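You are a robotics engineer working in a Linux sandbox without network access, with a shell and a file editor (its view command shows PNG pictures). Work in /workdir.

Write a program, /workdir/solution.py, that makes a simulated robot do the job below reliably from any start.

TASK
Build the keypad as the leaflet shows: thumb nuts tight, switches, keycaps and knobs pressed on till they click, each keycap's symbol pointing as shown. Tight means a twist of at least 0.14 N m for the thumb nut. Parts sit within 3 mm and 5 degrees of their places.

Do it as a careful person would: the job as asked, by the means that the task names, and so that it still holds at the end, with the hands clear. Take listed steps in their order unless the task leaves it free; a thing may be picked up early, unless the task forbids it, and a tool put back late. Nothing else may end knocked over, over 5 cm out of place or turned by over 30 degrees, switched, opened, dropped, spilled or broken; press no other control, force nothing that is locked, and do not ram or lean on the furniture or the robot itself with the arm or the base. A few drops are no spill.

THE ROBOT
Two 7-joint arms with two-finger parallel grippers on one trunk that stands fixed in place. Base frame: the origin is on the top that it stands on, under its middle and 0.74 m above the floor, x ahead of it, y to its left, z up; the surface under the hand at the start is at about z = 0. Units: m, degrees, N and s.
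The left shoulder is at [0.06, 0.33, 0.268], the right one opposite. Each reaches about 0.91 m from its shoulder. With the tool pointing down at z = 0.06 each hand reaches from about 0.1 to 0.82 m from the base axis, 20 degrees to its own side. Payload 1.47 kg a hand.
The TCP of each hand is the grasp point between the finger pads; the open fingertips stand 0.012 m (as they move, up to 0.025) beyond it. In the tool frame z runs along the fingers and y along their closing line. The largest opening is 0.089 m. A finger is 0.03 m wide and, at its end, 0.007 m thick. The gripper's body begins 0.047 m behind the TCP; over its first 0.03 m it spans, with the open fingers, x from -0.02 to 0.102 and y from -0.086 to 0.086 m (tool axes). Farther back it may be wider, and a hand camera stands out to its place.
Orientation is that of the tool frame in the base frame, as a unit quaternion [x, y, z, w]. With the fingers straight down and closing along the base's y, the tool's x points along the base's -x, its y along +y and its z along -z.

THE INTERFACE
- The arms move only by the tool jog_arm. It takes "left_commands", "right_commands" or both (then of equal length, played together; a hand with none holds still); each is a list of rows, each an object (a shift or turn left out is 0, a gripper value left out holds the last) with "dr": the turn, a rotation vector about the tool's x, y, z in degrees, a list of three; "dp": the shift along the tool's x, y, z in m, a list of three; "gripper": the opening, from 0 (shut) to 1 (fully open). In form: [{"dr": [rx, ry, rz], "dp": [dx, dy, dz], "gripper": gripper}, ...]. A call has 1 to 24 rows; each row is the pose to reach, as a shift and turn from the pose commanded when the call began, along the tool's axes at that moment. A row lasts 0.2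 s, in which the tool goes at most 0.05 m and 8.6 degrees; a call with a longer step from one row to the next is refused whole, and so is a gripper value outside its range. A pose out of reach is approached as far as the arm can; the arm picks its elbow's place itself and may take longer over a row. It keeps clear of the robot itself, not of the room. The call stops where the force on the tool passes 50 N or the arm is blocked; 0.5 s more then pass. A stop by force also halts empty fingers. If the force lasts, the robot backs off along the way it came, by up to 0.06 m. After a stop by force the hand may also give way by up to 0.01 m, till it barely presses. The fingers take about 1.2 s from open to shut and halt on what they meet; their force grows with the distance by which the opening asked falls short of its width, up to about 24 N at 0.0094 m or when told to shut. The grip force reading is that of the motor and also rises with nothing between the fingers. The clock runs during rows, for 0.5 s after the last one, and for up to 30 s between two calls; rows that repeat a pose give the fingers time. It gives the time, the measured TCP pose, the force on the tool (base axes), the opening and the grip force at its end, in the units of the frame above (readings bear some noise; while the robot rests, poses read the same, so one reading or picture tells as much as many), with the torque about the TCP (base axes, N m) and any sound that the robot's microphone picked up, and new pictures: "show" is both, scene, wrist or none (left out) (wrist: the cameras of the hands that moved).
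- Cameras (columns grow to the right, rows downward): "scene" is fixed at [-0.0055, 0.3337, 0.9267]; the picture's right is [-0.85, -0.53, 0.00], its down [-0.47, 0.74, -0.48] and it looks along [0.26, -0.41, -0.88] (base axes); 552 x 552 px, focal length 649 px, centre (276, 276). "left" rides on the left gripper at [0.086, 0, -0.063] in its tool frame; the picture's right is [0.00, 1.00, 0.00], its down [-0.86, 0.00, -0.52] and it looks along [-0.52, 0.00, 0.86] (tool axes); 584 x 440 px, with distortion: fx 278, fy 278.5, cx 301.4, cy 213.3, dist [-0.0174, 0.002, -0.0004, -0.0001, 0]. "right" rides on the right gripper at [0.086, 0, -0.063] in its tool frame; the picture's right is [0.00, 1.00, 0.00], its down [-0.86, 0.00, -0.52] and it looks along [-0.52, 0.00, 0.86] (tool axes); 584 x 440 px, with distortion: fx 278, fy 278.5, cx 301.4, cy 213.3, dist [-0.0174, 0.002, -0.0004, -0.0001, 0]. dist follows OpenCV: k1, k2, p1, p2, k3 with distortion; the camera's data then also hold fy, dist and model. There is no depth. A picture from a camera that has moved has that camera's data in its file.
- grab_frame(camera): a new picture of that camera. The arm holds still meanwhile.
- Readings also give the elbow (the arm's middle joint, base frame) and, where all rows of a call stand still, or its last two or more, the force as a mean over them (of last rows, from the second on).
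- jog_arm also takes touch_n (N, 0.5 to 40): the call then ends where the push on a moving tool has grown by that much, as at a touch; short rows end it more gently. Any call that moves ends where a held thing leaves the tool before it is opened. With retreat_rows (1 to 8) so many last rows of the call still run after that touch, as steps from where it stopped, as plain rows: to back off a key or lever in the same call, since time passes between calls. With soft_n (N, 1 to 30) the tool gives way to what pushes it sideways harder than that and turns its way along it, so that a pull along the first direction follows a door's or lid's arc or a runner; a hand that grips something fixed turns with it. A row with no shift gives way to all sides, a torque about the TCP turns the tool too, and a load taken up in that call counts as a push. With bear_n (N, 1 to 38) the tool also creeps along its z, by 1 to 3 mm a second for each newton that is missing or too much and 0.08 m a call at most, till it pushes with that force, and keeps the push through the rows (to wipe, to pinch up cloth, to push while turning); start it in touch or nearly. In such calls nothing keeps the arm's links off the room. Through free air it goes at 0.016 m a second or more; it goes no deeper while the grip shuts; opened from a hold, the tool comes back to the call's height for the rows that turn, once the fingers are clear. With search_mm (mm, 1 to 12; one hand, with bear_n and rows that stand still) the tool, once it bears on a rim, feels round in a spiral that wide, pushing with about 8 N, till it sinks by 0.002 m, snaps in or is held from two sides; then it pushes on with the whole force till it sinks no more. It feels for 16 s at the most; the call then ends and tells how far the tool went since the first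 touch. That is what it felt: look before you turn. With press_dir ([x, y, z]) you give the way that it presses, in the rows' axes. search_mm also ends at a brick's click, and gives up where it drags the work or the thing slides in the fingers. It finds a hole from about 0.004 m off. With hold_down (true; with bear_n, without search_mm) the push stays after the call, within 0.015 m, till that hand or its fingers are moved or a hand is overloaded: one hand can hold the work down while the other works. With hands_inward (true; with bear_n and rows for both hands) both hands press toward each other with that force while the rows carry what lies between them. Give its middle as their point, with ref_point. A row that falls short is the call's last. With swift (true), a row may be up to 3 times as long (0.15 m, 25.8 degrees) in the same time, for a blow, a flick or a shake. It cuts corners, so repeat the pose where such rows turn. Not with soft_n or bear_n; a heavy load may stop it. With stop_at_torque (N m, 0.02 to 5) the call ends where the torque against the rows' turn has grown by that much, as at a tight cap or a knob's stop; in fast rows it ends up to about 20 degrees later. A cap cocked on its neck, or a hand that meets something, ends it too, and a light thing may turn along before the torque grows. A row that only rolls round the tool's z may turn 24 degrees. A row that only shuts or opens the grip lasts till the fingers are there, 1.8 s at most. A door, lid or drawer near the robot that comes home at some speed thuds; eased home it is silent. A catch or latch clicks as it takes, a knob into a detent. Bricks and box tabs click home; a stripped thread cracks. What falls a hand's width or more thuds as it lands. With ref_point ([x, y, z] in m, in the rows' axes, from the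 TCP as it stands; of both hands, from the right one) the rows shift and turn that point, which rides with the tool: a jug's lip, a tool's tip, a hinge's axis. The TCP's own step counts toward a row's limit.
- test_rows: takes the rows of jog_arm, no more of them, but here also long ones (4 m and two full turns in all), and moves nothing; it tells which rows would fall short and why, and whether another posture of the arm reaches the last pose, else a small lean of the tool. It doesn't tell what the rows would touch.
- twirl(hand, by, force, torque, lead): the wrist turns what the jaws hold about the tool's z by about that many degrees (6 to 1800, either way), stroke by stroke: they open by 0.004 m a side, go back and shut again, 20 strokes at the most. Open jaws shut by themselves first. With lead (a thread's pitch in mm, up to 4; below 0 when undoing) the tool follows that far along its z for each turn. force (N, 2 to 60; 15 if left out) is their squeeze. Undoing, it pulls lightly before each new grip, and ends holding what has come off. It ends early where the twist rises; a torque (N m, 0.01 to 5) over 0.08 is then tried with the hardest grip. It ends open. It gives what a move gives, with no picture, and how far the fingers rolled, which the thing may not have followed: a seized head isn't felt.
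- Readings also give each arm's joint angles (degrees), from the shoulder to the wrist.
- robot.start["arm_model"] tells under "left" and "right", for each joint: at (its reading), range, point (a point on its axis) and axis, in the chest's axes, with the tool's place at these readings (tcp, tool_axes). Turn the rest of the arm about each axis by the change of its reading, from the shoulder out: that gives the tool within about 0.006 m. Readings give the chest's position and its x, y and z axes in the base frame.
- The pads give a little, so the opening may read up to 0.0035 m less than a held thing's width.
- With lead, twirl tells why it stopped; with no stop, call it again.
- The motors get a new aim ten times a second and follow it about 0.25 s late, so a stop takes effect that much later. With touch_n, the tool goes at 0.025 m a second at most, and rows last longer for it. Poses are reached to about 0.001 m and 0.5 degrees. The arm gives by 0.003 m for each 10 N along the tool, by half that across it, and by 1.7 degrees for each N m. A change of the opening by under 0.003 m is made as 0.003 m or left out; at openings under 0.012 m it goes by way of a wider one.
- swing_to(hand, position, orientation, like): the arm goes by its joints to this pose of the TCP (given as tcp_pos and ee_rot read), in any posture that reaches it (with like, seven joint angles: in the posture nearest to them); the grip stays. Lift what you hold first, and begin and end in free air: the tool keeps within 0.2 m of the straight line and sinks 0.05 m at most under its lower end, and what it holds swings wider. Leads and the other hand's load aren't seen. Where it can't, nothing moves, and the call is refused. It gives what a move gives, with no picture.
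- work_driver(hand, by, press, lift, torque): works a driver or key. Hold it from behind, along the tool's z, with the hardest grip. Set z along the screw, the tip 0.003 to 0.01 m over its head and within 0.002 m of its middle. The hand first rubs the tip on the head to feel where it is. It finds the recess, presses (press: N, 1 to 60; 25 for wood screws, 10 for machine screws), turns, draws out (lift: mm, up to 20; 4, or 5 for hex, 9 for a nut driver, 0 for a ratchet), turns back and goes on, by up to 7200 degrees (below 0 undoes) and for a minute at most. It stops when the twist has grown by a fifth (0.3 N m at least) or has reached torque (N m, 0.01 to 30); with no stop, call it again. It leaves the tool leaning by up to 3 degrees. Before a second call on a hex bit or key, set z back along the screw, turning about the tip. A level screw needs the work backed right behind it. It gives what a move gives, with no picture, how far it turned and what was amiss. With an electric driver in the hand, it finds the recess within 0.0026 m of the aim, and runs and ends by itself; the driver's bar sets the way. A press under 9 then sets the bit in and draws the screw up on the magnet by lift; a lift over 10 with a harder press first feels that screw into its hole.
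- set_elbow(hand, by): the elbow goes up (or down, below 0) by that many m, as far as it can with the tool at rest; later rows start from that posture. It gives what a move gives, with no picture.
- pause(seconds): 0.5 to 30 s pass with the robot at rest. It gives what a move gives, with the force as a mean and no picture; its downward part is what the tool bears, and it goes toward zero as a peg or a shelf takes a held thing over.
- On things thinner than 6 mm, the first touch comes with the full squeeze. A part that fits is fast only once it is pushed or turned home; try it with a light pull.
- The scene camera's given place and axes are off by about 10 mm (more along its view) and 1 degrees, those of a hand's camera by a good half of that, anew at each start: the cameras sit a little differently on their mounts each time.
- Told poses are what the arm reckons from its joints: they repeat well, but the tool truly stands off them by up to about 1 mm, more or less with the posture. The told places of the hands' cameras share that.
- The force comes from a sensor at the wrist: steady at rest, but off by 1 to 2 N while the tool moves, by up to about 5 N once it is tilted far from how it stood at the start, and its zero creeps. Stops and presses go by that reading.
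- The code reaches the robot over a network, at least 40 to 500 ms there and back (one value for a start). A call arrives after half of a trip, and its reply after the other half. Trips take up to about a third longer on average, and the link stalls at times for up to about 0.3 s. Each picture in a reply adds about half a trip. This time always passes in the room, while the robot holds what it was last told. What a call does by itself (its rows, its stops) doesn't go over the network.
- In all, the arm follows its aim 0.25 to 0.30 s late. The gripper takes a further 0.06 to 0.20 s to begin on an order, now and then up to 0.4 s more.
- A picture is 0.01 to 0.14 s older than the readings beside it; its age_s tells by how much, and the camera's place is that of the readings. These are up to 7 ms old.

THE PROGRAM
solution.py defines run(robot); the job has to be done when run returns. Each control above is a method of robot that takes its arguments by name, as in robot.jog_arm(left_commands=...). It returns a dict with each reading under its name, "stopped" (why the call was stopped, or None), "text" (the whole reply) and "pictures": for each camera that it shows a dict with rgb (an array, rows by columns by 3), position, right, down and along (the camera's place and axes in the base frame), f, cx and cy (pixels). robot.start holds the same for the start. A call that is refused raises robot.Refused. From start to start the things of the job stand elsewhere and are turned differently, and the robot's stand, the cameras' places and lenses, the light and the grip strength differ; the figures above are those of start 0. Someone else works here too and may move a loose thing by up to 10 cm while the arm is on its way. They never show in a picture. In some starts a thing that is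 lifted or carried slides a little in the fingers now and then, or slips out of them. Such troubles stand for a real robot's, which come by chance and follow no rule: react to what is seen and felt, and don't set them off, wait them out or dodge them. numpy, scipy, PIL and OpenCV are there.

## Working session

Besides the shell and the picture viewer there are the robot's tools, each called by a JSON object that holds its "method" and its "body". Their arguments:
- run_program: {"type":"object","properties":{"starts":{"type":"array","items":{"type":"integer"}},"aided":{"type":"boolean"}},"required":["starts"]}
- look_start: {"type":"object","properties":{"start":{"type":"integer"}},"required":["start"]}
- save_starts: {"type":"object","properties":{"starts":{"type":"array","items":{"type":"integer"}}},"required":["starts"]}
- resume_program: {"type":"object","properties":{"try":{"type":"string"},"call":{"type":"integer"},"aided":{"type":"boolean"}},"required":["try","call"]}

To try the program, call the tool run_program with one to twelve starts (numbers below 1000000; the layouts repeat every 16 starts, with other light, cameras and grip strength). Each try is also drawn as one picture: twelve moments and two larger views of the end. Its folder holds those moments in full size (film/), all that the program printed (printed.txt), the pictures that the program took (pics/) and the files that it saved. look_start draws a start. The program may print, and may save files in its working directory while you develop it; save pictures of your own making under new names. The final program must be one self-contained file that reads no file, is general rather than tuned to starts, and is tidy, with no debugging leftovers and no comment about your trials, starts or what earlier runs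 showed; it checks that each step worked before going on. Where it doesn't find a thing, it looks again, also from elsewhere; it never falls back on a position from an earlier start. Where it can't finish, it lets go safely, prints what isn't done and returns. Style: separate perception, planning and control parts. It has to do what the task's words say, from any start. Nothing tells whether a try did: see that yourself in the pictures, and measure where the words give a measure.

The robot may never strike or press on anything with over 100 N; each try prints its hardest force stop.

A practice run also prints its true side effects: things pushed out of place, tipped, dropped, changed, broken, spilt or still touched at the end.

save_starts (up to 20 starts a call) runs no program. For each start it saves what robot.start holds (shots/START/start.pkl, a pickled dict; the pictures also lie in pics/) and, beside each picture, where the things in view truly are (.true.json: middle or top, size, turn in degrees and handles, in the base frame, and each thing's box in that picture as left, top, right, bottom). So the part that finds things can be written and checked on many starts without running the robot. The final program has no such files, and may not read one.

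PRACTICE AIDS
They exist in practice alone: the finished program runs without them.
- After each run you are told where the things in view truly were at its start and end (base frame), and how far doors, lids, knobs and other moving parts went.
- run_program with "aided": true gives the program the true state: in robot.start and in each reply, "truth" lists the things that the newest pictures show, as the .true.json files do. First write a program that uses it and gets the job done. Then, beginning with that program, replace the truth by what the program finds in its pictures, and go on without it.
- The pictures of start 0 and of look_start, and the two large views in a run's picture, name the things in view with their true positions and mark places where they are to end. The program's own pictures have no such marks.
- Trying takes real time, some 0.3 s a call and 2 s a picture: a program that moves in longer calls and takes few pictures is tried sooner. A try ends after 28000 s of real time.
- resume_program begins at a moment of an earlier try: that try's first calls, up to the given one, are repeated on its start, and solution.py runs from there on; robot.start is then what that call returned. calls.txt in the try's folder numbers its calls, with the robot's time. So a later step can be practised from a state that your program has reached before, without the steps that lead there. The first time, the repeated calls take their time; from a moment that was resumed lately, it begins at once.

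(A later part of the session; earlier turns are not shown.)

```bash
cd /workdir && cat src/d_detection.py src/d_room.py
```

```text
# ==========================================================================
# Perception: finding the parts on the table
# ==========================================================================

CELL = 0.0015
MAP_X, MAP_Y = np.arange(-0.12, 0.62, CELL), np.arange(-0.55, 0.55, CELL)
MAP_POINTS = np.stack(np.meshgrid(MAP_X, MAP_Y), -1)
MAP_SIZE = MAP_POINTS.shape[:2]


def to_cells(points):
    return (points[..., :2] - MAP_POINTS[0, 0]) / CELL


def to_tints(rgb):
    logs = np.log(np.float32(rgb) + 3)
    return np.stack([logs[..., 0] - logs[..., 1], logs[..., 2] - logs[..., 1], logs.mean(-1)], -1)


def likeness(tints, name):
    """From 0 to 1, how much the tints are like the colour of that name."""
    tint = np.float32(TINTS[name])
    vivid = np.hypot(*tint[:2])
    spread = np.float32([0.08 + 0.12 * vivid, 0.08 + 0.14 * vivid, min(0.17 + vivid, 0.5)])
    offset = tints - tint
    if vivid < 0.1:
        offset[..., 2] *= np.where(offset[..., 2] * tint[2] > 0, 0.3, 1)
    return np.exp(-0.5 * np.sum((offset / spread) ** 2, -1))


def find_grey(views):
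    """The mat's tint in one camera: the commonest nearly neutral colour ahead of the robot."""
    points = np.array(list(itertools.product(np.arange(0.1, 0.42, 0.008),
                                             np.arange(-0.3, 0.3, 0.008), [0])))
    tints = np.vstack([to_tints(sample(view.rgb, view.project(points[view.sees(points)])))
                       for view in views])
    grey = np.zeros(3)
    for radius in (0.25, 0.18, 0.12, 0.08, 0.08):
        grey = np.median(tints[np.linalg.norm(tints[:, :2] - grey[:2], axis=1) < radius], 0)
    return grey


def tint_picture(view):
    """A picture's tints against the mat, with its exposure levelled by the bare table."""
    if view.tints is None:
        smooth = cv2.GaussianBlur(np.float32(view.rgb), (0, 0), 0.8)
        tints = to_tints(smooth) - np.float32(view.lens.grey)
        few = tints[::6, ::6][view.clear_pixels()[::6, ::6] > 0]
        table = np.maximum(*(likeness(few * (1, 1, 0.25), name) for name in ("mat", "wood"))) > 0.5
        tints[..., 2] -= np.median(few[table, 2]) if table.sum() > 300 else 0
        view.tints = tints
    return view.tints


def fuse(views, z, blockers, measure):
    """Lays the views on the map at a height, and gives the mean of a measure over them.

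    The measure takes a view and the pixel of each cell, and returns a stack of maps.
    """
    points = np.dstack([MAP_POINTS[::4, ::4], np.full(MAP_POINTS[::4, ::4].shape[:2], z)])
    coarse = np.float32(to_cells(MAP_POINTS) / 4)
    total, mean = np.zeros(MAP_SIZE, np.float32), 0
    for view in views:
        steepness = (view.eye[2] - z) / np.linalg.norm(points - view.eye, axis=-1)
        layers = np.dstack([view.project(points), np.where(steepness > 0.5, steepness ** 3, 0)])
        layers = cv2.remap(np.float32(layers), coarse, None, cv2.INTER_LINEAR, None,
                           cv2.BORDER_REPLICATE)
        pixels = np.ascontiguousarray(layers[..., :2])
        weight = layers[..., 2] * cv2.remap(view.clear_pixels(blockers), pixels, None,
                                            cv2.INTER_NEAREST)
        mean, total = mean + weight[..., None] * measure(view, pixels), total + weight
    return mean / (total[..., None] + 0.05)


def colour_measure(*names):
    def measure(view, pixels):
        tints = tint_picture(view)[::2, ::2]
        return np.dstack([cv2.remap(likeness(tints, name), pixels / 2, None, cv2.INTER_LINEAR)
                          for name in names])
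    return measure


def edge_measure(view, pixels):
    flat = cv2.remap(view.lifted, pixels, None, cv2.INTER_LINEAR)
    return direction_field(*gradients(flat, 0.5), 2 * View.EDGE_FLOOR)


def kernel_offsets(reach):
    count = int(reach / CELL) + 1
    return np.stack(np.mgrid[-count:count + 1, -count:count + 1][::-1], -1) * CELL


def correlate(image, kernel):
    return cv2.filter2D(np.ascontiguousarray(image), -1, kernel, borderType=cv2.BORDER_CONSTANT)


def patch_score(colour_map, size, yaw):
    """How well the colour fills a rectangle at each cell, and stays out of its border."""
    offsets = kernel_offsets(np.hypot(*size[:2]) / 2 + 0.012) @ turn("z", yaw)[:2, :2]
    outside = np.max(np.abs(offsets) - np.array(size[:2]) / 2, -1)
    inner, border = outside < -1.5 * MM, (outside > 3 * MM) & (outside < 9 * MM)
    return correlate(colour_map, inner / inner.sum() - 1.2 * border / border.sum())


def rim_score(edge_map, radius, yaw):
    """How well edges run round each cell in a circle (yaw None) or a square."""
    offsets = kernel_offsets(1.5 * radius + 0.003)
    angle, distance = np.arctan2(offsets[..., 1], offsets[..., 0]), np.linalg.norm(offsets, axis=-1)
    normal = angle if yaw is None else angle - wrap(angle - np.radians(yaw), np.pi / 2)
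    near = np.exp(-0.5 * ((distance * np.cos(angle - normal) - radius) / MM) ** 2)
    halves = []
    for start in np.radians(range(0, 360, 90)) + np.radians(yaw or 0):
        half = near * (np.cos(angle - start) > 0)
        halves.append(correlate(edge_map[..., 0], half * np.cos(2 * normal) / half.sum())
                      + correlate(edge_map[..., 1], half * np.sin(2 * normal) / half.sum()))
    return np.min(halves, 0)


def peaks(scores, spacing, count, least):
    """The highest, well parted cells of a stack of maps, as (score, x, y, index of the map)."""
    best, found = np.max(scores, 0), []
    while len(found) < count and best.max() > least:
        row, column = np.unravel_index(best.argmax(), best.shape)
        index = np.argmax([score[row, column] for score in scores])
        found.append((best[row, column], MAP_X[column], MAP_Y[row], index))
        cv2.circle(best, (int(column), int(row)), int(spacing / CELL), 0, -1)
    return found


def best_views(views, shape, pose, count):
    """The views that show the most of a shape, and the largest."""
    corners = transform(pose, shape.corners[::3])
    merits = [view.sees(corners).mean() ** 2 / np.linalg.norm(view.eye - pose[:3, 3]) ** 2
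              for view in views]
    return [views[i] for i in np.argsort(merits)[::-1][:count] if merits[i] > 0.15 * max(merits)]


def silhouette(view, name):
    """A view that shows nothing but where one colour lies."""
    mask = 255 * np.minimum(3 * likeness(tint_picture(view), name), 1)
    return View(dict(view.picture, rgb=mask[..., None].repeat(3, 2)), view.lens, view.tool,
                view.opening)


def stripe_side(pose, views):
    """The case's pose, turned so that the orange stripe is on its front."""
    def redness(side):
        points = transform(side, np.array(list(itertools.product(
            np.arange(-60, 61, 8), [-31], np.arange(3, 18, 1.0)))) * MM)
        values = []
        for view in views:
            if transform(invert(side), view.eye)[1] < -0.06 and view.sees(points).mean() > 0.5:
                tints = sample(tint_picture(view), view.project(points)).reshape(-1, 15, 3)
                values.append(np.median(tints[..., 0], 0).max() - TINTS["case"][0])
        return max(values, default=0.3)
    return max((pose, pose @ turn("z", 180)), key=redness)


def find_large(kind, views, blockers=(), believable=lambda pose: True, floor=0.0):
    """The best match for a large part that lies, flat or not, near a height: (support, pose)."""
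    shape, fits, yaws = SHAPES[kind], [(0.0, None)], np.arange(0, 180, 5)
    slab = Shape(4)
    slab.body(rectangle(*shape.size[:2] / 2 / MM), 0, 2, foot=0, sides=0)
    colour_map = fuse(views, floor + 0.014, () if floor else blockers, colour_measure(kind))[..., 0]
    scores = [patch_score(colour_map, shape.size, yaw) for yaw in yaws]
    for _, x, y, index in peaks(scores, max(0.4 * shape.size[0], 0.05), 7, 0.1):
        flat = flat_pose(x, y, floor, yaws[index])
        near = best_views(views, shape, flat, 6)
        nearby = [search(shape, flat @ turn("z", yaw), near, grid(12, 2), 1.5, blockers)
                  for yaw in range(-9, 10, 3)]
        guesses = [(pose, play(z=0.3), 0.08) for pose in (flat, max(nearby, key=by_score)[1])]
        if kind != "case":
            raised = refine(slab, flat @ shift(z=0.012), [silhouette(view, kind) for view in near],
                            play(z=20, tilt=20), (14, 12, 10, 8, 6, 4, 3), blockers)
            raised = raised @ shift(z=0.002 - shape.solids[0].high[0, 2])
            guesses += [(flat_pose(*raised[:3, 3], yaw_of(raised)), play(z=5), 0.05),
                        (raised, play(z=5, tilt=5), 0)]
        for (pose, freedom, bonus), flip in itertools.product(guesses, (0, 180)):
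            pose = refine(shape, pose @ turn("z", flip), near, freedom, (6, 5, 4, 3, 2, 1.5, 1.5),
                          blockers)
            lowest = transform(pose, shape.corners)[:, 2].min()
            if lowest > -4 * MM and believable(pose @ shape.middle):
                fits.append((support(shape, pose, near, blockers) * (1 + bonus), pose))
        if max(fit[0] for fit in fits) > 0.65:
            break
    return max(fits, key=by_score)


def settle(pose):
    """A level part's pose, and its play in height: hardly any if it lies on the table."""
    return (shift(z=-pose[2, 3]) @ pose, 0.05) if abs(pose[2, 3]) < 2.5 * MM else (pose, 1.0)


def read_symbol(kind, pose, views, blockers=()):
    """The four ways that a keycap may face as (how well its symbol matches, pose), best first."""
    steps, moves = np.arange(-5.5, 5.6, 0.5), grid(1.5, 0.5)
    face = np.array(list(itertools.product(steps, steps)))
    depths = [cv2.pointPolygonTest(np.float32(SYMBOLS[kind]), point, True) for point in face]
    ink = np.tanh(np.multiply(depths, -2 if kind in DARK_SYMBOLS else 2))
    inks = np.array([np.rot90(ink.reshape(len(steps), -1), turns).ravel() for turns in range(4)])
    points, matches = transform(pose, lift_ring(face, CAP_HEIGHT)), np.zeros((4, len(moves)))
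    for view in views:
        seen = view.sees(points, blockers)
        if seen.mean() > 0.6:
            light = sample(view.lifted, view.project(points[seen] + moves[:, None])).mean(-1)
            matches += np.corrcoef(inks[:, seen], light + 1e-3 * ink[seen])[:4, 4:] / len(views)
    return sorted(((match.max(), shift(*moves[match.argmax()]) @ pose @ turn("z", 90 * turns))
                   for turns, match in enumerate(matches)), key=by_score, reverse=True)


def fit_upright(kind, guess, views, reach, blockers=()):
    """Fits a small part that stands upright within reach (mm) of a guess: (support, pose)."""
    shape = SHAPES["cap" if kind in CAP_COLOURS else kind]
    guess, rise = settle(guess)
    freedom = play(5, rise, 0, 0 if kind in ROUND else 20)
    guesses = [search(shape, guess @ turn("z", yaw), views, grid(reach, 1), 1.0, blockers)
               for yaw in ([0] if kind in ROUND else range(-45, 45, 15))]
    pose = refine(shape, max(guesses, key=by_score)[1], views, freedom, (2, 1.5, 1.5), blockers)
    if kind in CAP_COLOURS:
        pose = refine(SHAPES[kind], read_symbol(kind, pose, views, blockers)[0][1], views, freedom,
                      (2, 1.5, 1.5), blockers)
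    return support(SHAPES[kind], pose, views, blockers), pose


def rim_scores(edge_map):
    """For each kind of small part, its rim's score maps and the yaws that they stand for."""
    yaws = range(0, 90, 15)
    caps = [rim_score(edge_map, 0.008, yaw) for yaw in yaws], yaws
    return {"nut": ([rim_score(edge_map, 0.0106, None)], [0]),
            "knob": ([rim_score(edge_map, 0.0097, None)], [0]),
            "switch": ([rim_score(edge_map, 0.007, yaw) for yaw in yaws], yaws),
            **{colour: caps for colour in CAP_COLOURS}}


def find_small(views, blockers):
    """The small parts that stand upright on the table, as (kind, pose)."""
    colours = fuse(views, 0.010, blockers, colour_measure(*SMALL))
    rims = rim_scores(fuse(views, 0.0115, blockers, edge_measure))
    fits = []
    for layer, kind in enumerate(SMALL):
        colour = np.sqrt(cv2.GaussianBlur(colours[..., layer], (0, 0), 2.5))
        scores, yaws = rims[kind]
        for score, x, y, index in peaks([rim * colour for rim in scores], 0.012,
                                        2 + 2 * COUNTS[kind], 0.06):
            guess = flat_pose(x, y, 0, yaws[index])
            near = best_views(views, SHAPES[kind], guess, 4)
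            quality, pose = fit_upright(kind, guess, near, 2, blockers)
            if quality > 0.42:
                fits.append((quality ** 2 * np.sqrt(score), kind, pose))
    found = []
    for _, kind, pose in sorted(fits, key=by_score, reverse=True):
        room = sum(other == kind for other, _ in found) < COUNTS[kind]
        if room and all(gap(pose, other) > 0.013 for _, other in found):
            found.append((kind, pose))
    return found


def fit_tumbled(kind, middle, views, reach, blockers=()):
    """Fits a small part that lies any way up with its middle near a point: (support, pose).

    Under a low point lies the table, so that each way of resting has its own height.
    """
    shape = SHAPES["cap" if kind in CAP_COLOURS else kind]
    on_table, guesses = middle[2] < 0.015, []
    for tilt in RESTING_TILTS.get(kind, RESTING_TILTS["cap"]):
        level, rest = tilt in (0, 180), turn("x", tilt) @ invert(shape.middle)
        z = -transform(rest, shape.corners)[:, 2].min() if on_table else middle[2]
        moves = grid(reach, reach / 4, 0) if on_table else grid(reach, reach / 3, reach)
        ways = [search(shape, flat_pose(*middle[:2], z, yaw) @ rest, views, moves, 1.5, blockers)
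                for yaw in range(0, 360 if not level else 1 if kind in ROUND else 90, 15)]
        guesses += sorted(ways, key=by_score, reverse=True)[:4]
    fits = []
    for _, guess in guesses:
        for freedom in (play(5, 0.1, 0.5, 15), play(5, 3, 10, 15)):
            pose = refine(shape, guess, views, freedom, (4, 3, 2, 1.5, 1.5), blockers)
            fits.append((support(shape, pose, views, blockers) - 0.2 * freedom[3], pose))
    return max(fits, key=by_score)


def find_fallen(kind, views, blockers, levels):
    """Fits (support, pose) of a small part in any way of lying, at the likeliest places.

    The levels pair heights with masks of where to search there.
    """
    places = []
    for z, mask in levels:
        colour = fuse(views, z, blockers if z < 0.015 else (), colour_measure(kind))[..., 0]
        score = patch_score(colour, (0.015, 0.015), 0) * mask
        places += [np.array([x, y, z]) for _, x, y, _ in peaks([score], 0.015, 4, 0.08)]
    return [fit_tumbled(kind, place, best_views(views, SHAPES[kind], shift(*place), 4), 6, blockers)
            for place in places]


def table_measure(view, pixels):
    """Where a view shows the mat or bare wood, and where the mat alone."""
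    tints, wood = tint_picture(view), np.float32(TINTS["wood"][:2])
    woodiness = np.clip(tints[..., :2] @ wood / (wood @ wood), 0, 1.15)
    table = ((np.linalg.norm(tints[..., :2] - woodiness[..., None] * wood, axis=-1) < 0.12)
             & (tints[..., 2] > -0.6) & (tints[..., 2] < 0.25 + 0.5 * woodiness))
    printed = cv2.morphologyEx(tints[..., 2], cv2.MORPH_BLACKHAT, np.ones((9, 9))) > 0.18
    table &= (cv2.dilate(np.uint8(printed), np.ones((13, 13))) == 0) | (woodiness > 0.6)
    return cv2.remap(np.float32(np.dstack([table, table & (woodiness < 0.25)])), pixels, None,
                     cv2.INTER_LINEAR)


def disc(diameter):
    return cv2.getStructuringElement(cv2.MORPH_ELLIPSE, (int(diameter / CELL) | 1,) * 2)


def covered_cells(body, pose):
    """A mask of the cells under a solid or a shape."""
    hull = cv2.convexHull(np.int32(np.round(to_cells(transform(pose, body.corners)))))
    return cv2.fillConvexPoly(np.zeros(MAP_SIZE, np.uint8), hull, 1) > 0


def find_clutter(views, blockers):
    """A map of how high unknown things may stand: no steeper than a heap on what they cover."""
    shares = fuse(views, 0, blockers, table_measure)
    mat = cv2.morphologyEx(np.uint8(shares[..., 1] > 0.5), cv2.MORPH_OPEN, disc(0.012))
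    on_mat = cv2.morphologyEx(mat, cv2.MORPH_CLOSE, disc(0.04)) > 0
    covered = np.zeros(MAP_SIZE, np.uint8)
    for solid, pose in blockers:
        covered |= covered_cells(solid, pose)
    bare = np.where(on_mat, shares[..., 1], shares[..., 0]) > 0.55
    bare = cv2.morphologyEx(bare | cv2.dilate(covered, disc(0.025)), cv2.MORPH_CLOSE, disc(0.008))
    bare = cv2.morphologyEx(bare, cv2.MORPH_OPEN, disc(0.02))
    _, labels, sizes, _ = cv2.connectedComponentsWithStats(bare)
    clutter = np.uint8(labels != 1 + sizes[1:, cv2.CC_STAT_AREA].argmax())
    depth = cv2.distanceTransform(clutter, cv2.DIST_L2, 5) * CELL
    return clutter * np.minimum(0.008 + 1.8 * depth, 0.25)


# ==========================================================================
# Perception: what lies where
# ==========================================================================

@dataclass(eq=False)
class Part:
    """A doubtful part has been handled or has turned up in a new place, and may have toppled."""
    kind: str
    pose: np.ndarray
    doubtful: bool = False

    @property
    def name(self):
        return NAMES[self.kind]

    @property
    def shape(self):
        return SHAPES[self.kind]

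    @property
    def corners(self):
        return transform(self.pose, self.shape.corners)

    @property
    def middle(self):
        return self.pose @ self.shape.middle

    @property
    def toppled(self):
        return self.pose[2, 2] < np.cos(np.radians(45 if self.kind in LARGE else 20))

    @property
    def blockers(self):
        return [(solid, self.pose) for solid in self.shape.solids]

    def look_closer(self, views, blockers):
        """Fits the part afresh in one close view or two; tells whether the last one shows it."""
        if self.kind in LARGE:
            level = tilt_of(self.pose) < 0.01
            pose, rise = settle(self.pose) if level else (self.pose, 3)
            poses = [refine(self.shape, pose, views, play(5, rise, 3 * (not level), 5),
                            (10, 8, 6, 4, 3, 2, 1.5, 1.5), blockers)] * len(views)
        elif len(views) == 1 and tilt_of(self.pose) < 3 and not self.toppled:
            poses = [fit_upright(self.kind, self.pose, views, 8, blockers)[1]]
        else:
            freedom = play(3, 0.05, 0, 8 * (self.kind not in ROUND or self.toppled))
            guesses = [search(self.shape, self.pose, [view], grid(2, 0.5), 1.0, blockers)[1]
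                       for view in views]
            poses = [refine(self.shape, guess, [view], freedom, (2, 1.5, 1.5), blockers)
                     for guess, view in zip(guesses, views)]
        marks = [support(self.shape, pose, [view], blockers) for pose, view in zip(poses, views)]
        seen = marks[-1] > (0.33 if self.kind in LARGE else max(0.36, 0.6 * marks[0]))
        if seen:
            self.pose = make_pose(poses[0][:3, :3], np.mean([pose[:3, 3] for pose in poses], 0))
        return seen

    def look_round(self, views, blockers):
        """Finds how a small part lies, from views on several sides; tells whether they show it."""
        quality, self.pose = fit_tumbled(self.kind, self.middle[:3, 3], views, 8, blockers)
        if tilt_of(self.pose) < 3 and not self.toppled:
            level = flat_pose(*self.pose[:3, 3], yaw_of(self.pose))
            quality, self.pose = fit_upright(self.kind, level, views, 1, blockers)
        self.doubtful = False
        colour = colour_share(self, views, blockers)
        return colour > 0.4 and quality + 0.2 * colour > 0.52


def colour_share(part, views, blockers=()):
    """How much of a part's body shows its colour in the views, leaving glare out."""
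    spread = np.linspace(-0.35, 0.35, 6)
    top = part.shape.solids[0].high[0, 2] if part.kind in LARGE else part.shape.size[2]
    points = transform(part.pose, np.array(list(itertools.product(spread, spread, (0.3, 0.7))))
                       * (*part.shape.size[:2], top))
    values = []
    for view in views:
        pixels = view.project(points[view.sees(points, blockers)])
        pixels = pixels[sample(view.rgb, pixels).max(-1, initial=0) < 245]
        values += list(likeness(sample(tint_picture(view), pixels), part.kind) > 0.1)
    return np.mean(values) if values else 1.0


def see_in_hand(part, held, view, resting):
    """Fits a held part near a pose in the tool's frame: (support, pose in that frame)."""
    if part.kind in WIDE:
        freedom, reaches = play(5, 3, 5, 5), (8, 6, 4, 3, 2, 1.5, 1.5)
    else:
        freedom = play(2, 0, 0, 0) if resting else play(0.03, 2, 1, 0)  # The jaws keep it square.
        reaches = (4, 3, 2, 1.5, 1.5)
    pose = refine(part.shape, view.tool @ held, [view], freedom, reaches)
    return support(part.shape, pose, [view]), invert(view.tool) @ pose


def calibrate(views):
    """Finds each camera's mount and colour cast from its views of the fingers and large parts."""
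    for own in views.values():
        calibrate_on_fingers(own)
        own[0].lens.grey = find_grey(own)
    parts, every = [], sum(views.values(), [])
    for kind in ("board", "plate", "case", "weight"):
        quality, pose = find_large(kind, every, [b for part in parts for b in part.blockers])
        if quality > 0.5:
            parts.append(Part(kind, pose))
    for own in views.values():
        calibrate_on_parts(own, [(part.shape, part.pose) for part in parts])


class Room:
    """What is known of the table: the keypad so far, the loose parts and the clutter."""

    def __init__(self):
        self.case, self.keypad, self.fitted = None, case_shape(), []
        self.loose, self.on_site = [], None
        self.clutter = np.zeros(MAP_SIZE, np.float32)
        self.failed_grasps, self.mirages = [], []

    def next_site(self, kind):
        return next((site for site in SITES if site.kind == kind and site not in self.fitted), None)

    def missing(self, kind):
        """How many parts of a kind are neither fitted nor known to lie anywhere."""
        known = self.fitted + self.loose + [part for part in (self.case, self.on_site) if part]
        return COUNTS[kind] - sum(thing.kind == kind for thing in known)

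    def believable(self, kind, pose):
        """False for a place where close looks have twice found no such part."""
        return sum(gap(pose, place) < 0.008 for sought, place in self.mirages if sought == kind) < 2

    def take_in(self, site):
        self.fitted.append(site)
        self.on_site = None
        self.keypad.add(SHAPES[site.kind], site.seat)

    def take_away(self, part):
        """Notes that a part is lifted; if it was propped up, the prop is still there."""
        if part in self.loose:
            self.loose.remove(part)
        prop = transform(part.pose, part.shape.solids[0].low)[:, 2].max()
        if part.kind in LARGE and prop > 5 * MM:
            self.add_clutter(part.shape, part.pose, prop)

    def add_clutter(self, shape, pose, height):
        """Notes that something of that height stands under a shape, or right beside it."""
        area = np.uint8(covered_cells(shape, pose))
        self.clutter = np.maximum(self.clutter, cv2.dilate(area, disc(0.03)) * np.float32(height))

    def blockers(self, but=None):
        keypad = [] if self.case is None or but is self.case else self.keypad.solids
        others = [part for part in self.loose + [self.on_site] if part and part is not but]
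        return ([(solid, self.case.pose) for solid in keypad]
                + [blocker for part in others for blocker in part.blockers])

    def blockers_near(self, part):
        middle, reach = part.middle[:3, 3], np.linalg.norm(part.shape.size) / 2 + 0.04
        return [(solid, pose) for solid, pose in self.blockers(part)
                if solid.depth(transform(invert(pose), middle)) > -reach]

    def lying_on(self, part):
        """The loose parts that cover a part, wholly or partly."""
        def height(body, points):
            if body.kind in SMALL:
                return body.middle[2, 3]
            origin, normal = body.pose[:3, 3], body.pose[:3, 2]
            return origin[2] - (points.mean(0) - origin[:2]) @ normal[:2] / normal[2]

        mine, covers = covered_cells(part.shape, part.pose), []
        for other in self.loose:
            shared = MAP_POINTS[mine & covered_cells(other.shape, other.pose)]
            if other is not part and len(shared) > 25 and (height(other, shared)
                                                           > height(part, shared) + 2 * MM):
                covers.append(other)
        return covers

    def track_keypad(self, views, guess=None, blockers=()):
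        """Fits the keypad afresh near where it was; tells whether the views show it."""
        guess = self.case.pose if guess is None else guess
        pose = refine(self.keypad, guess, views, play(5, 1, 0, 2), (8, 6, 4, 3, 2, 1.5, 1.5),
                      blockers, flat_pose(*guess[:2, 3], 0, yaw_of(guess)))
        seen = support(self.keypad, pose, views, blockers) > 0.36
        if seen:
            self.case.pose = pose
        return seen

    def find_keypad(self, views):
        """Finds the keypad again, wherever it has been moved, by the part that lies on top."""
        if self.track_keypad(best_views(views, self.keypad, self.case.pose, 5)):
            return True
        top = next((site.kind for site in (PLATE_SITE, BOARD_SITE) if site in self.fitted), "case")
        pose = find_large(top, views)[1]
        if pose is None:
            return False
        pose = flat_pose(*pose[:2, 3], 0, yaw_of(pose))
        return self.track_keypad(best_views(views, self.keypad, pose, 5), stripe_side(pose, views))

    def inspect(self, site, views):
        """The part that stands in or on a site, if the views show one."""
        shape, seat, others = SHAPES[site.kind], self.case.pose @ site.seat, []
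        if site.kind in LARGE:
            pose = refine(shape, seat, views, play(3, 5, 3, 3), (6, 5, 4, 3, 2, 1.5, 1.5))
        else:
            others = [blocker for other in self.fitted if other != site
                      for blocker in Part(other.kind, self.case.pose @ other.seat).blockers]
            rises = np.outer(np.arange(-1, site.rim - site.z + 1, 0.5), (0, 0, MM))
            pose = refine(shape, search(shape, seat, views, rises, 1.0, others)[1], views,
                          play(0.5, 2, 0, 3 * (site.kind not in ROUND)), (2, 1.5, 1.5), others)
        part = Part(site.kind, pose)
        coloured = site.kind in ROUND or colour_share(part, views, others) > 0.15
        shaped = pose[2, 3] > seat[2, 3] - 2.5 * MM and support(shape, pose, views, others) > 0.35
        return part if coloured and shaped else None

    def add_large(self, kinds, views, floors=(0.0,)):
        for kind in filter(self.missing, kinds):
            believable = functools.partial(self.believable, kind)
            quality, pose = max((find_large(kind, views, self.blockers(), believable, floor)
                                 for floor in floors), key=by_score)
            if quality > 0.5 and kind == "case":
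                self.case = Part(kind, stripe_side(pose, views))
            elif quality > 0.5:
                self.loose.append(Part(kind, pose))

    def read(self, views, site):
        """Takes stock of the table from views all over it, while work goes on at a site."""
        known, self.loose, self.on_site = self.loose, [], None
        if self.fitted:
            self.find_keypad(views)
        else:
            self.case = None
            self.add_large(("board", "plate", "case"), views)
        if self.case and site:
            near = best_views(views, SHAPES[site.kind], self.case.pose @ site.seat, 4)
            self.on_site = self.inspect(site, near)
        self.add_large(("board", "plate") if self.fitted else ("weight",), views,
                       (0.0, CASE_TOP * MM) if site else (0.0,))
        for kind, pose in find_small(views, self.blockers()):
            if self.missing(kind) and self.believable(kind, pose):
                same = [part for part in known if part.kind == kind and not part.doubtful
                        and not part.toppled and gap(part.pose, pose) < 3 * MM]
                self.loose.append(Part(kind, pose, doubtful=bool(known) and not same))
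        self.map_clutter(views)

    def map_clutter(self, views):
        self.clutter = np.float32(find_clutter(views, self.blockers()))

    def suspects(self, kind, views):
        """Where a small part may lie toppled, or on top of the keypad; the likeliest first."""
        parts = self.loose + [Part(site.kind, self.case.pose @ site.seat) for site in self.fitted]
        free = np.ones(MAP_SIZE, bool)
        for part in parts + [self.on_site]:
            if part and part.kind in SMALL:
                free &= np.linalg.norm(MAP_POINTS - part.middle[:2, 3], axis=-1) > 0.011
        for middle, radius in ROBOT_FEET:
            free &= np.linalg.norm(MAP_POINTS - middle, axis=-1) > radius
        keypad = covered_cells(self.case.shape, self.case.pose)
        levels = [(0.008, free & ~keypad & (self.clutter < 0.05)), (0.035, free & keypad),
                  (0.048, keypad)]
        found = []
        for quality, pose in find_fallen(kind, views, self.blockers(), levels):
            part = Part(kind, pose, doubtful=True)
            quality *= colour_share(part, best_views(views, part.shape, pose, 4))
            if quality > 0.2 and self.believable(kind, part.middle):
                found.append((quality, part))
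        return [part for _, part in sorted(found, key=by_score, reverse=True)]

    def has_room_for(self, part):
        """Whether a small part is missing, and nothing else is known to be where it lies."""
        return self.missing(part.kind) > 0 and all(
            solid.depth(transform(invert(pose), part.middle[:3, 3])) < -2 * MM
            for solid, pose in self.blockers())
```

```bash
cd /workdir && cat src/b_models.py src/c_views.py
```

```text
# ==========================================================================
# Models of the parts and of the hand
# ==========================================================================
# Each part's frame lies under its middle. The keypad's x runs to the right
# (toward the knobs) and its y to the back (away from the orange stripe).

CASE_TOP, BOARD_TOP, PLATE_FOOT, PLATE_TOP = 20, 22, 24, 27
STUD_TOP, STEM_TOP, SHAFT_TOP = 35, 37, 39
CAP_HEIGHT = 11
STUDS = ((-84, 0), (84, 0))
SHAFTS = ((44, 16), (44, -16))
KEYS = tuple((x, y) for y in (18, -18) for x in (-52, -24, 4))

# The symbols, each drawn pointing as the leaflet's view from above shows it.
ARROW = np.array([(-4.5, -1.4), (0.2, -1.4), (0.2, -3.9), (5.2, 0), (0.2, 3.9), (0.2, 1.4),
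                  (-4.5, 1.4)])
SYMBOLS = {
    "red": -ARROW,
    "green": ARROW,
    "yellow": np.array([(0, -4.8), (2.5, 0), (2.5, 4.5), (-2.5, 4.5), (-2.5, 0)]),
    "white": np.array([(-3.0, -4.2), (4.8, 0), (-3.0, 4.2)]),
    "blue": ARROW[:, ::-1] * (-1, 1),
    "purple": np.array([(-3.0, -4.9), (-0.9, -4.9), (-0.9, -0.4), (5.2, 2.1), (-3.0, 4.9)]),
}
CAP_COLOURS = tuple(SYMBOLS)
DARK_SYMBOLS = ("yellow", "white")


def case_shape():
    shape = Shape(2)
    shape.body(rectangle(98, 31), 0.5, CASE_TOP, foot=0.3, sides=0.5)
    shape.mark(cross(40.5, 13.5, 11.9, 25.9), CASE_TOP)
    for x, y in STUDS:
        shape.body(circle(2.5, x, y, 16), CASE_TOP, 33.7, foot=0, top=0.3)
    return shape


def add_encoders(shape, z):
    for x, y in SHAFTS:
        shape.body(rectangle(5.5, 5.5, x, y), z + 2, z + 7.1, foot=0, top=0.5, sides=0)
        shape.body(circle(3, x, y, 16), z + 7.1, z + 18.2, foot=0, top=0.3, sides=0.5)


def board_shape():
    shape = Shape(2)
    shape.body(rectangle(94.9, 28.95), 0, 2, foot=0, sides=0, top=0.6)
    add_encoders(shape, 0)
    for x, y in KEYS:
        shape.mark(rectangle(7, 7, x, y), 2, ridge=True)
    for x, y in STUDS:
        shape.mark(circle(3, x, y, 12), 2)
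    for x, y in itertools.product((-70, -10, 68), (-24, 24)):
        shape.mark(circle(2.5, x, y, 12), 4)
    shape.mark(rectangle(5.1, 5.1, 24, 0), 2.4)
    return shape


def plate_shape():
    shape = Shape(2)
    shape.body(rectangle(95.05, 29.05), 0, 3, foot=0, sides=0)
    for x, y in KEYS + SHAFTS:
        shape.mark(rectangle(7, 7, x, y), 3)
    for x, y in STUDS:
        shape.mark(circle(2.8, x, y, 12), 3)
    return shape


def weight_shape():
    shape = Shape(2)
    shape.body(rectangle(39.9, 12.95), 0.5, 8.3)
    return shape


def round_shape(profile, bore):
    """A turned part, by its radii and heights from the foot up."""
    shape = Shape(1)
    for (r_low, z_low), (r_high, z_high) in zip(profile, profile[1:]):
        shape.body(circle(r_low), z_low, z_high, circle(r_high), foot=float(z_low == 0))
    shape.mark(circle(bore, corners=12), 0, up=-1)
    return shape


def switch_shape():
    shape = Shape(1)
    shape.body(rectangle(5.8, 5.8), 0, 1.6, rectangle(6.9, 6.9), top=0.3)
    shape.body(rectangle(6.9, 6.9), 1.6, 5, foot=0, top=0)
    shape.body(rectangle(7.8, 7.8), 5, 5.6, foot=0.3, top=0.3, sides=0)
    shape.body(rectangle(7.2, 7.2), 5.6, 11.1, rectangle(6.5, 6.5), foot=0)
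    shape.body(circle(2, corners=4), 11.1, 15, foot=0, top=0, sides=0.5)
    shape.mark(cross(2, 0.7, 0.7, 2), 15)
    return shape


def cap_shape(symbol=None):
    shape = Shape(1)
    shape.body(rectangle(8.9, 8.9), 0.2, 4, top=0)
    shape.body(rectangle(8.9, 8.9), 4, 10.6, rectangle(7.55, 7.55), foot=0, top=0.5)
    skirt, crown = shape.solids
    for i in range(4):
        shape.line(crown.low[i], crown.low[(i + 1) % 4], skirt.sides[i], crown.sides[i],
                   outline_only=True)
    shape.mark(rectangle(3.3, 3.3), 0.2, up=-1)
    if symbol is not None:
        shape.mark(symbol, CAP_HEIGHT)
    return shape


SHAPES = {"case": case_shape(), "board": board_shape(), "plate": plate_shape(),
          "weight": weight_shape(), "switch": switch_shape(), "cap": cap_shape(),
          "nut": round_shape(((6.95, 0), (6.95, 2), (10.9, 3), (10.9, 12), (9.9, 13)), 3.4),
          "knob": round_shape(((9.9, 0), (9.9, 14), (8.9, 15)), 4.2)}
SHAPES.update({colour: cap_shape(symbol) for colour, symbol in SYMBOLS.items()})

LARGE = ("case", "weight", "board", "plate")
SMALL = ("nut", "switch", "knob") + CAP_COLOURS
ROUND = ("nut", "knob")
WIDE = ("case", "board", "plate")
COUNTS = {kind: 1 for kind in LARGE + CAP_COLOURS} | {"nut": 2, "switch": 6, "knob": 2}
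NAMES = ({kind: kind for kind in LARGE + SMALL} | {"nut": "thumb nut"}
         | {colour: f"{colour} keycap" for colour in CAP_COLOURS})
RESTING_TILTS = {"nut": (0, 35, 90, 180), "knob": (0, 35, 90, 180),
                 "switch": (0, 35, 56, 74, 102, 144), "cap": (0, 35, 90, 101, 180)}


@dataclass(frozen=True)
class Site:
    """A part's place on the keypad. Its foot would meet a rim at the height rim; below the
    height entered it has found its way in, and at z it is home."""
    kind: str
    x: float
    y: float
    rim: float
    entered: float
    z: float

    @property
    def name(self):
        return NAMES[self.kind]

    @property
    def seat(self):
        return shift(self.x * MM, self.y * MM, self.z * MM)

    @property
    def entry(self):
        """Where the fingers let go; they can't follow the weight to the floor of its pocket."""
        return shift(z=(self.entered - self.z) * MM * (self.kind == "weight")) @ self.seat


WEIGHT_SITE = Site("weight", 0, 0, CASE_TOP, 18, 11)
BOARD_SITE = Site("board", 0, 0, STUD_TOP, 22, CASE_TOP)
PLATE_SITE = Site("plate", 0, 0, SHAFT_TOP, 26, PLATE_FOOT)
NUT_SITES = [Site("nut", x, y, STUD_TOP, 32.7, PLATE_TOP) for x, y in STUDS]
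CLICK_SITES = (
    [Site("switch", x, y, PLATE_TOP, 24.3, BOARD_TOP) for x, y in KEYS]
    + [Site(colour, x, y, STEM_TOP, 36, 33.5) for colour, (x, y) in zip(CAP_COLOURS, KEYS)]
    + [Site("knob", x, y, SHAFT_TOP, 35, 29.5) for x, y in SHAFTS])
SITES = [WEIGHT_SITE, BOARD_SITE, PLATE_SITE] + NUT_SITES + CLICK_SITES

# Where the fingers close on a large part: x, y, height of the tips, yaw, width, a cost, and
# whether the part can be fitted in that grip. On a small part: height of the tips, width.
LARGE_HOLDS = {
    "case": [(x, 0, 5, yaw, 62, abs(x) / 25, False) for x in (0, 25, -25) for yaw in (0, 180)],
    "weight": [(x, 0, 4, yaw, 26, abs(x) / 25, abs(x) < 20)
               for x in (0, 15, -15, 30, -30) for yaw in (0, 180)],
    "board": [(44, 0, 8, yaw, 38, 0, yaw == 0) for yaw in (0, 180)]
    + [(x, y, 8.5, yaw, 6, 1.5, False) for x, y in SHAFTS for yaw in (90, 270)],
    "plate": [(x, 0, -1.5, yaw, 58, abs(x) / 25, True) for x in (0, 20, -20) for yaw in (0, 180)],
}
SMALL_HOLDS = {"nut": (3.5, 21.8), "knob": (4, 19.8), "switch": (6.5, 14.2), "cap": (2, 17.8)}

# Colours against the grey mat: log(red / green), log(blue / green), log(brightness).
BRASS, BLACK = (0.29, -1.0, -0.1), (0.04, -0.02, -0.65)
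TINTS = {"mat": (0, 0, 0), "wood": (0.2, -0.49, 0), "case": (-0.17, 0.29, -0.46),
         "board": (-0.7, -0.49, -0.42), "plate": (0.04, -0.07, 0.32), "weight": BRASS,
         "nut": BRASS, "switch": BLACK, "knob": BLACK, "red": (1.05, -0.11, -0.25),
         "green": (-0.78, -0.63, -0.25), "yellow": (0.17, -1.25, 0.05),
         "white": (0.03, -0.05, 0.6), "blue": (-0.4, 0.68, -0.05), "purple": (0.48, 0.74, 0)}

SHOULDERS = {"left": np.array([0.06, 0.33]), "right": np.array([0.06, -0.33])}
SHOULDER_HEIGHT = 0.268
ROBOT_FEET = ((SHOULDERS["left"], 0.064), (SHOULDERS["right"], 0.064), (np.zeros(2), 0.045))
FULL_OPENING = 0.089
CAMERA_MOUNT = make_pose(
    np.array([(0, 1, 0), (-0.8559, 0, -0.5171), (-0.5171, 0, 0.8559)]).T, (0.086, 0, -0.063))


def tip_reach(opening):
    """How far the fingertips stand beyond the TCP; they swing on links of 55 mm."""
    return -0.0298 + np.sqrt(0.055 ** 2 - (opening / 2 - 0.009) ** 2)


def finger_solids(opening):
    """The fingers and their links in the tool frame."""
    tip, pad = tip_reach(opening) / MM, opening / 2 / MM
    solids = []
    for side in (1, -1):
        solids.append(Solid(rectangle(16, 7, 0, side * (pad + 7)), tip - 42,
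                            rectangle(16, 4, 0, side * (pad + 4)), tip - 1.5))
        solids.append(Solid(rectangle(19, 28, 0, side * (pad + 28)), tip - 80,
                            rectangle(19, 9, 0, side * (pad + 11)), tip - 37))
    return solids


@functools.lru_cache(maxsize=256)
def hand_points(opening):
    """Points all over the hand in the tool frame, with a margin in front of its hard body."""
    def slab(z, xs, ys):
        return np.array([(x, side * y, z) for x in xs for y in ys for side in (1, -1)])

    tip, pad = tip_reach(opening) / MM, opening / 2 / MM
    across = np.linspace(-15, 15, 9)
    slabs = [slab(tip - back, across, np.linspace(pad, pad + thick, 3))
             for back, thick in ((0, 7), (7, 8), (16, 9), (28, 12))]
    slabs.append(slab(tip - 45, across[::4], np.linspace(pad, pad + 26, 3)))
    for z, step in ((-41, 7), (-59, 20), (-77, 20)):
        slabs.append(slab(z, np.arange(-22, 24, step), np.arange(max(pad + 44, 54), 0, -step)))
        slabs.append(slab(z, np.arange(104, 24, -step), np.arange(46, 0, -step)))
    for z in range(-95, -300, -20):
        slabs.append(np.column_stack([circle(60, corners=18), np.full(18, z)]))
    return np.vstack(slabs) * MM


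def finger_outline():
    """The outline of the open fingers as the hand's camera sees it, in the tool frame."""
    lines = np.array([
        [(-14.07, 44.32, 6.19), (-14.23, 44.39, -23.51)],
        [(10.45, 44.24, 10.18), (-7.90, 44.28, 10.20)],
        [(15.72, 52.35, 9.57), (15.35, 47.96, 10.17)],
        [(16.72, 50.86, -2.56), (16.75, 50.80, 8.03)],
        [(8.49, 58.06, -27.43), (9.02, 57.54, -6.60)],
        [(14.13, 57.16, -28.97), (14.28, 53.45, -28.15)]]) * MM
    shape = Shape(1)
    for start, end in lines:
        shape.line(start, end, (0, 0, -1), (0, 0, -1))
        shape.line(end * (1, -1, 1), start * (1, -1, 1), (0, 0, -1), (0, 0, -1))
    return shape


# ==========================================================================
# Perception: pictures, and fitting models to their edges
# ==========================================================================

def sample(image, pixels, interpolation=cv2.INTER_LINEAR):
    """The image's values at pixels of any array shape."""
    flat = pixels.reshape(-1, 2)
    padded = np.zeros((len(flat) // 1024 + 1, 1024, 2), np.float32)
    padded.reshape(-1, 2)[:len(flat)] = flat
    values = cv2.remap(image, padded, None, interpolation).reshape(padded.size // 2, -1)
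    return values[:len(flat)].reshape(pixels.shape[:-1] + image.shape[2:])


def gradients(image, blur):
    smooth = cv2.GaussianBlur(image, (0, 0), blur)
    return cv2.Scharr(smooth, -1, 1, 0, scale=1 / 32), cv2.Scharr(smooth, -1, 0, 1, scale=1 / 32)


def direction_field(gx, gy, floor):
    """Edge directions as doubled-angle vectors whose length saturates at 1."""
    xx, yy, xy = (np.mean(a * b, axis=2) for a, b in ((gx, gx), (gy, gy), (gx, gy)))
    return np.dstack([xx - yy, 2 * xy]) / (xx + yy + floor ** 2)[..., None]


class Lens:
    """What is known of one hand's camera."""

    def __init__(self):
        self.mount = CAMERA_MOUNT.copy()
        self.grey = np.array([0.0, 0.0, np.log(100)])


class View:
    """One picture of a hand's camera, with the pose of the tool that took it."""

    EDGE_FLOOR = 2.5

    def __init__(self, picture, lens, tool, opening):
        self.picture, self.lens, self.tool, self.opening = picture, lens, tool, opening
        self.rgb = np.ascontiguousarray(picture["rgb"], np.uint8)
        self.size = np.array(self.rgb.shape[1::-1])
        self.focal = np.array([picture["f"], picture.get("fy", picture["f"])])
        self.centre = np.array([picture["cx"], picture["cy"]])
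        self.distortion = np.array(picture.get("dist", np.zeros(5)), float)
        self.gx, self.gy = gradients(self.lifted, 0.6)
        self.blockers = [(solid, tool) for solid in finger_solids(opening)]
        self.fields, self.tints = {}, None

    @property
    def lifted(self):
        """The picture with its dark tones brightened."""
        return cv2.LUT(self.rgb, np.float32(255 * np.linspace(0, 1, 256) ** 0.8))

    @property
    def camera(self):
        return self.tool @ self.lens.mount

    @property
    def eye(self):
        return self.camera[:3, 3]

    def to_pixels(self, local):
        """Pixels of points that are given in the camera's frame."""
        x, y = (local[..., i] / np.maximum(local[..., 2], 1e-4) for i in (0, 1))
        k1, k2, p1, p2, k3 = self.distortion[:5]
        r2 = np.minimum(x * x + y * y, 4.0)
        radial = 1 + r2 * (k1 + r2 * (k2 + r2 * k3))
        inside = r2 < 4.0
        bent = np.stack([x * radial + inside * (2 * p1 * x * y + p2 * (r2 + 2 * x * x)),
                         y * radial + inside * (p1 * (r2 + 2 * y * y) + 2 * p2 * x * y)], -1)
        return bent * self.focal + self.centre

    def project(self, points):
        return self.to_pixels(transform(invert(self.camera), points))

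    def hide_behind(self, shape, pose):
        self.blockers += [(solid, pose) for solid in shape.solids]

    def sees(self, points, blockers=()):
        """Which points lie in the picture and aren't hidden."""
        pixels = self.project(points)
        seen = np.all((pixels > 4) & (pixels < self.size - 5), axis=1)
        for solid, pose in itertools.chain(self.blockers, blockers):
            back = invert(pose)
            seen[seen] = ~solid.hides(transform(back, points[seen]), transform(back, self.eye),
                                      0.8 * MM)
        return seen

    def clear_pixels(self, blockers=()):
        """A mask of the pixels that neither the hand nor the blockers cover."""
        mask = np.zeros(self.rgb.shape[:2], np.float32)
        mask[3:-30, 3:-3] = 1
        for solid, pose in itertools.chain(self.blockers, blockers):
            local = transform(invert(self.camera) @ pose, solid.corners)
            if local[:, 2].min() > 5 * MM:
                cv2.fillConvexPoly(mask, cv2.convexHull(self.to_pixels(local).astype(np.int32)), 0)
        return cv2.erode(mask, np.ones((3, 3)))

    def edge_field(self, blur):
        if blur not in self.fields:
            field = direction_field(self.gx, self.gy, self.EDGE_FLOOR)
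            self.fields[blur] = cv2.GaussianBlur(field, (0, 0), blur)
        return self.fields[blur]


class Outline:
    """The edges of a shape at a pose, as one view should show them."""

    def __init__(self, view, shape, pose, blockers=()):
        edges = shape.facing(transform(invert(pose), view.eye))
        edges = edges[view.sees(transform(pose, edges[:, :3]), blockers)]
        self.view, self.local = view, edges[:, :3]
        self.points = transform(pose, self.local)
        self.pixels = view.project(self.points)
        step = view.project(self.points + 1e-4 * edges[:, 3:6] @ pose[:3, :3].T) - self.pixels
        self.tangents = unit(step)
        self.normals = self.tangents[:, ::-1] * (1, -1)
        length = np.linalg.norm(step, axis=1) * edges[:, 12] / 1e-4
        self.weights = edges[:, 13] * np.minimum(length / 2, 1)
        self.ridge = edges[:, 15] > 0

    def measure(self, reach):
        """The way from each sample to the picture's nearest edge, and that edge's clarity."""
        steps = np.arange(-reach - 1.5, reach + 1.6, 0.5)
        line = self.pixels[:, None] + steps[None, :, None] * self.normals[:, None]
        pixels = np.stack([line + side * self.tangents[:, None] for side in (-0.7, 0.7)])
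        gx, gy = (sample(g, pixels, cv2.INTER_CUBIC).mean(0) for g in (self.view.gx, self.view.gy))
        across = gx * self.normals[:, None, :1] + gy * self.normals[:, None, 1:]
        along = gx * self.tangents[:, None, :1] + gy * self.tangents[:, None, 1:]
        light = across.mean(2)
        strength = np.where(self.ridge[:, None], np.maximum(light[:, :-4] - light[:, 4:], 0),
                            np.sqrt(np.mean(across ** 2, 2))[:, 2:-2])
        steps = steps[2:-2]
        inner = strength[:, 1:-1]
        peaks = (inner >= strength[:, :-2]) & (inner > strength[:, 2:])
        merit = peaks * inner * np.exp(-0.5 * (steps[1:-1] / (0.6 * reach)) ** 2)
        rows, best = np.arange(len(merit)), merit.argmax(1) + 1
        before, peak, after = (strength[rows, best + i] for i in (-1, 0, 1))
        bend = np.minimum(before - 2 * peak + after, -1e-6)
        offsets = steps[best] + 0.25 * np.clip((before - after) / bend, -1, 1)
        askew = np.mean(along[rows, best + 2] ** 2, 1)
        clarity = (merit.max(1) > 0) * peak ** 2 / (peak ** 2 + 2 * askew + View.EDGE_FLOOR ** 2)
        return offsets, clarity

    def pull(self, reach):
        """Each sample's way to its edge, and its weight in a robust fit."""
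        offsets, clarity = self.measure(reach)
        return offsets, self.weights * clarity / (1 + (offsets / (0.3 * reach)) ** 2)

    def slopes(self, pivot):
        """How each sample moves along its normal as the shape shifts or turns about pivot."""
        local = transform(invert(self.view.camera), self.points)
        flat = self.normals * self.view.focal
        slope = np.column_stack([flat, -np.sum(flat * local[:, :2], 1) / local[:, 2]])
        slope = slope / local[:, 2:] @ self.view.camera[:3, :3].T
        return np.hstack([slope, np.cross(self.points - pivot, slope)])


def play(xy=20.0, z=0.0, tilt=0.0, yaw=20.0):
    """How far a fit may stray from its first guess: millimetres and degrees."""
    return np.maximum(np.r_[xy * MM, xy * MM, z * MM, np.radians([tilt, tilt, yaw])], 1e-7)


def nudge(pose, vector):
    """A pose shifted, and turned about its own origin, along the axes of the room."""
    return make_pose(small_pose(vector)[:3, :3] @ pose[:3, :3], pose[:3, 3] + vector[:3])


def refine(shape, pose, views, freedom, reaches=(4, 3, 2, 1.5, 1.5), blockers=(), guess=None):
    """Moves the pose till the shape's edges lie on those in the views."""
    guess = pose if guess is None else guess
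    prior = 0.3 / freedom ** 2
    for reach in reaches:
        strayed = np.r_[pose[:3, 3] - guess[:3, 3],
                        np.radians(rotation_vector(pose @ invert(guess)))]
        normal, pull = np.diag(prior), -prior * strayed
        for view in views:
            outline = Outline(view, shape, pose, blockers)
            offsets, weights = outline.pull(reach)
            slopes = outline.slopes(pose[:3, 3])
            normal = normal + slopes.T @ (slopes * weights[:, None])
            pull = pull + slopes.T @ (weights * offsets)
        pose = nudge(pose, np.linalg.solve(normal, pull))
    return pose


def support(shape, pose, views, blockers=()):
    """The share of the shape's visible edges that the views bear out."""
    found = total = 0.0
    for view in views:
        outline = Outline(view, shape, pose, blockers)
        offsets, clarity = outline.measure(1.5)
        found += np.sum(outline.weights * clarity * (np.abs(offsets) < 0.9))
        total += np.sum(outline.weights)
    return found / max(total, 8.0)


def search(shape, pose, views, moves, blur, blockers):
    """The best of the poses that the moves (shifts in the room) lead to: (score, pose)."""
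    scores, total = np.zeros(len(moves)), 1e-6
    for view in views:
        outline = Outline(view, shape, pose, blockers)
        used = np.flatnonzero(~outline.ridge)
        used = used[::max(1, len(used) // 120)]
        nx, ny = outline.normals[used].T
        wanted = np.stack([nx * nx - ny * ny, 2 * nx * ny], 1) * outline.weights[used, None]
        pixels = view.project(outline.points[used] + moves[:, None])
        scores += np.sum(sample(view.edge_field(blur), pixels) * wanted, axis=(1, 2))
        total += outline.weights[used].sum()
    return scores.max() / total, shift(*moves[scores.argmax()]) @ pose


def grid(reach, step, z_reach=0.0):
    """Shifts on a grid, for search(); in millimetres."""
    flat = np.arange(-(reach // step), reach // step + 1) * step
    rising = np.arange(-(z_reach // step), z_reach // step + 1) * step
    return np.array(list(itertools.product(flat, flat, rising))) * MM


def calibrate_on_fingers(views):
    """Finds how a camera sits on its hand from where its pictures show the open fingers."""
    lens = views[0].lens
    lens.mount = CAMERA_MOUNT
    picture = dict(views[0].picture, rgb=np.mean([view.rgb for view in views], 0).round())
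    mean = View(picture, lens, np.eye(4), FULL_OPENING)
    mean.blockers = []
    shape, moves = finger_outline(), grid(20, 2, 20)
    outline = Outline(mean, shape, np.eye(4))
    pixels = mean.project(outline.points[::2] + moves[:, None])
    gx, gy = (sample(g.mean(2), pixels) for g in gradients(mean.lifted, 2.5))
    outward = -gx * outline.normals[::2, 0] - gy * outline.normals[::2, 1]
    pose = shift(*moves[np.argmax(np.tanh(outward / 6).sum(1))])
    pose = refine(shape, pose, [mean], play(20, 20, 1, 1), (6, 5, 4, 3, 2, 1.5, 1.5, 1.5))
    lens.mount = invert(pose) @ CAMERA_MOUNT


def calibrate_on_parts(views, fits):
    """Turns a camera's mount about the TCP till its views agree on the fits (shape, pose)."""
    lens, poses = views[0].lens, [pose for _, pose in fits]
    freedom = np.concatenate([play(0, 0, 0.3, 0.3)] + [play(5, 5, 1, 2)] * len(fits))
    for reach in (6, 5, 4, 3, 2, 1.5, 1.5):
        normal, pull = np.diag(0.3 / freedom ** 2), np.zeros(len(freedom))
        for view, i in itertools.product(views, range(len(fits))):
            outline = Outline(view, fits[i][0], poses[i])
            offsets, weights = outline.pull(reach)
            slopes = np.zeros((len(offsets), len(freedom)))
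            slopes[:, 3:6] = -outline.slopes(view.tool[:3, 3])[:, 3:] @ view.tool[:3, :3]
            slopes[:, 6 * i + 6:6 * i + 12] = outline.slopes(poses[i][:3, 3])
            normal += slopes.T @ (slopes * weights[:, None])
            pull += slopes.T @ (weights * offsets)
        steps = np.linalg.solve(normal, pull).reshape(-1, 6)
        lens.mount = small_pose(steps[0]) @ lens.mount
        poses = [nudge(pose, step) for pose, step in zip(poses, steps[1:])]
```

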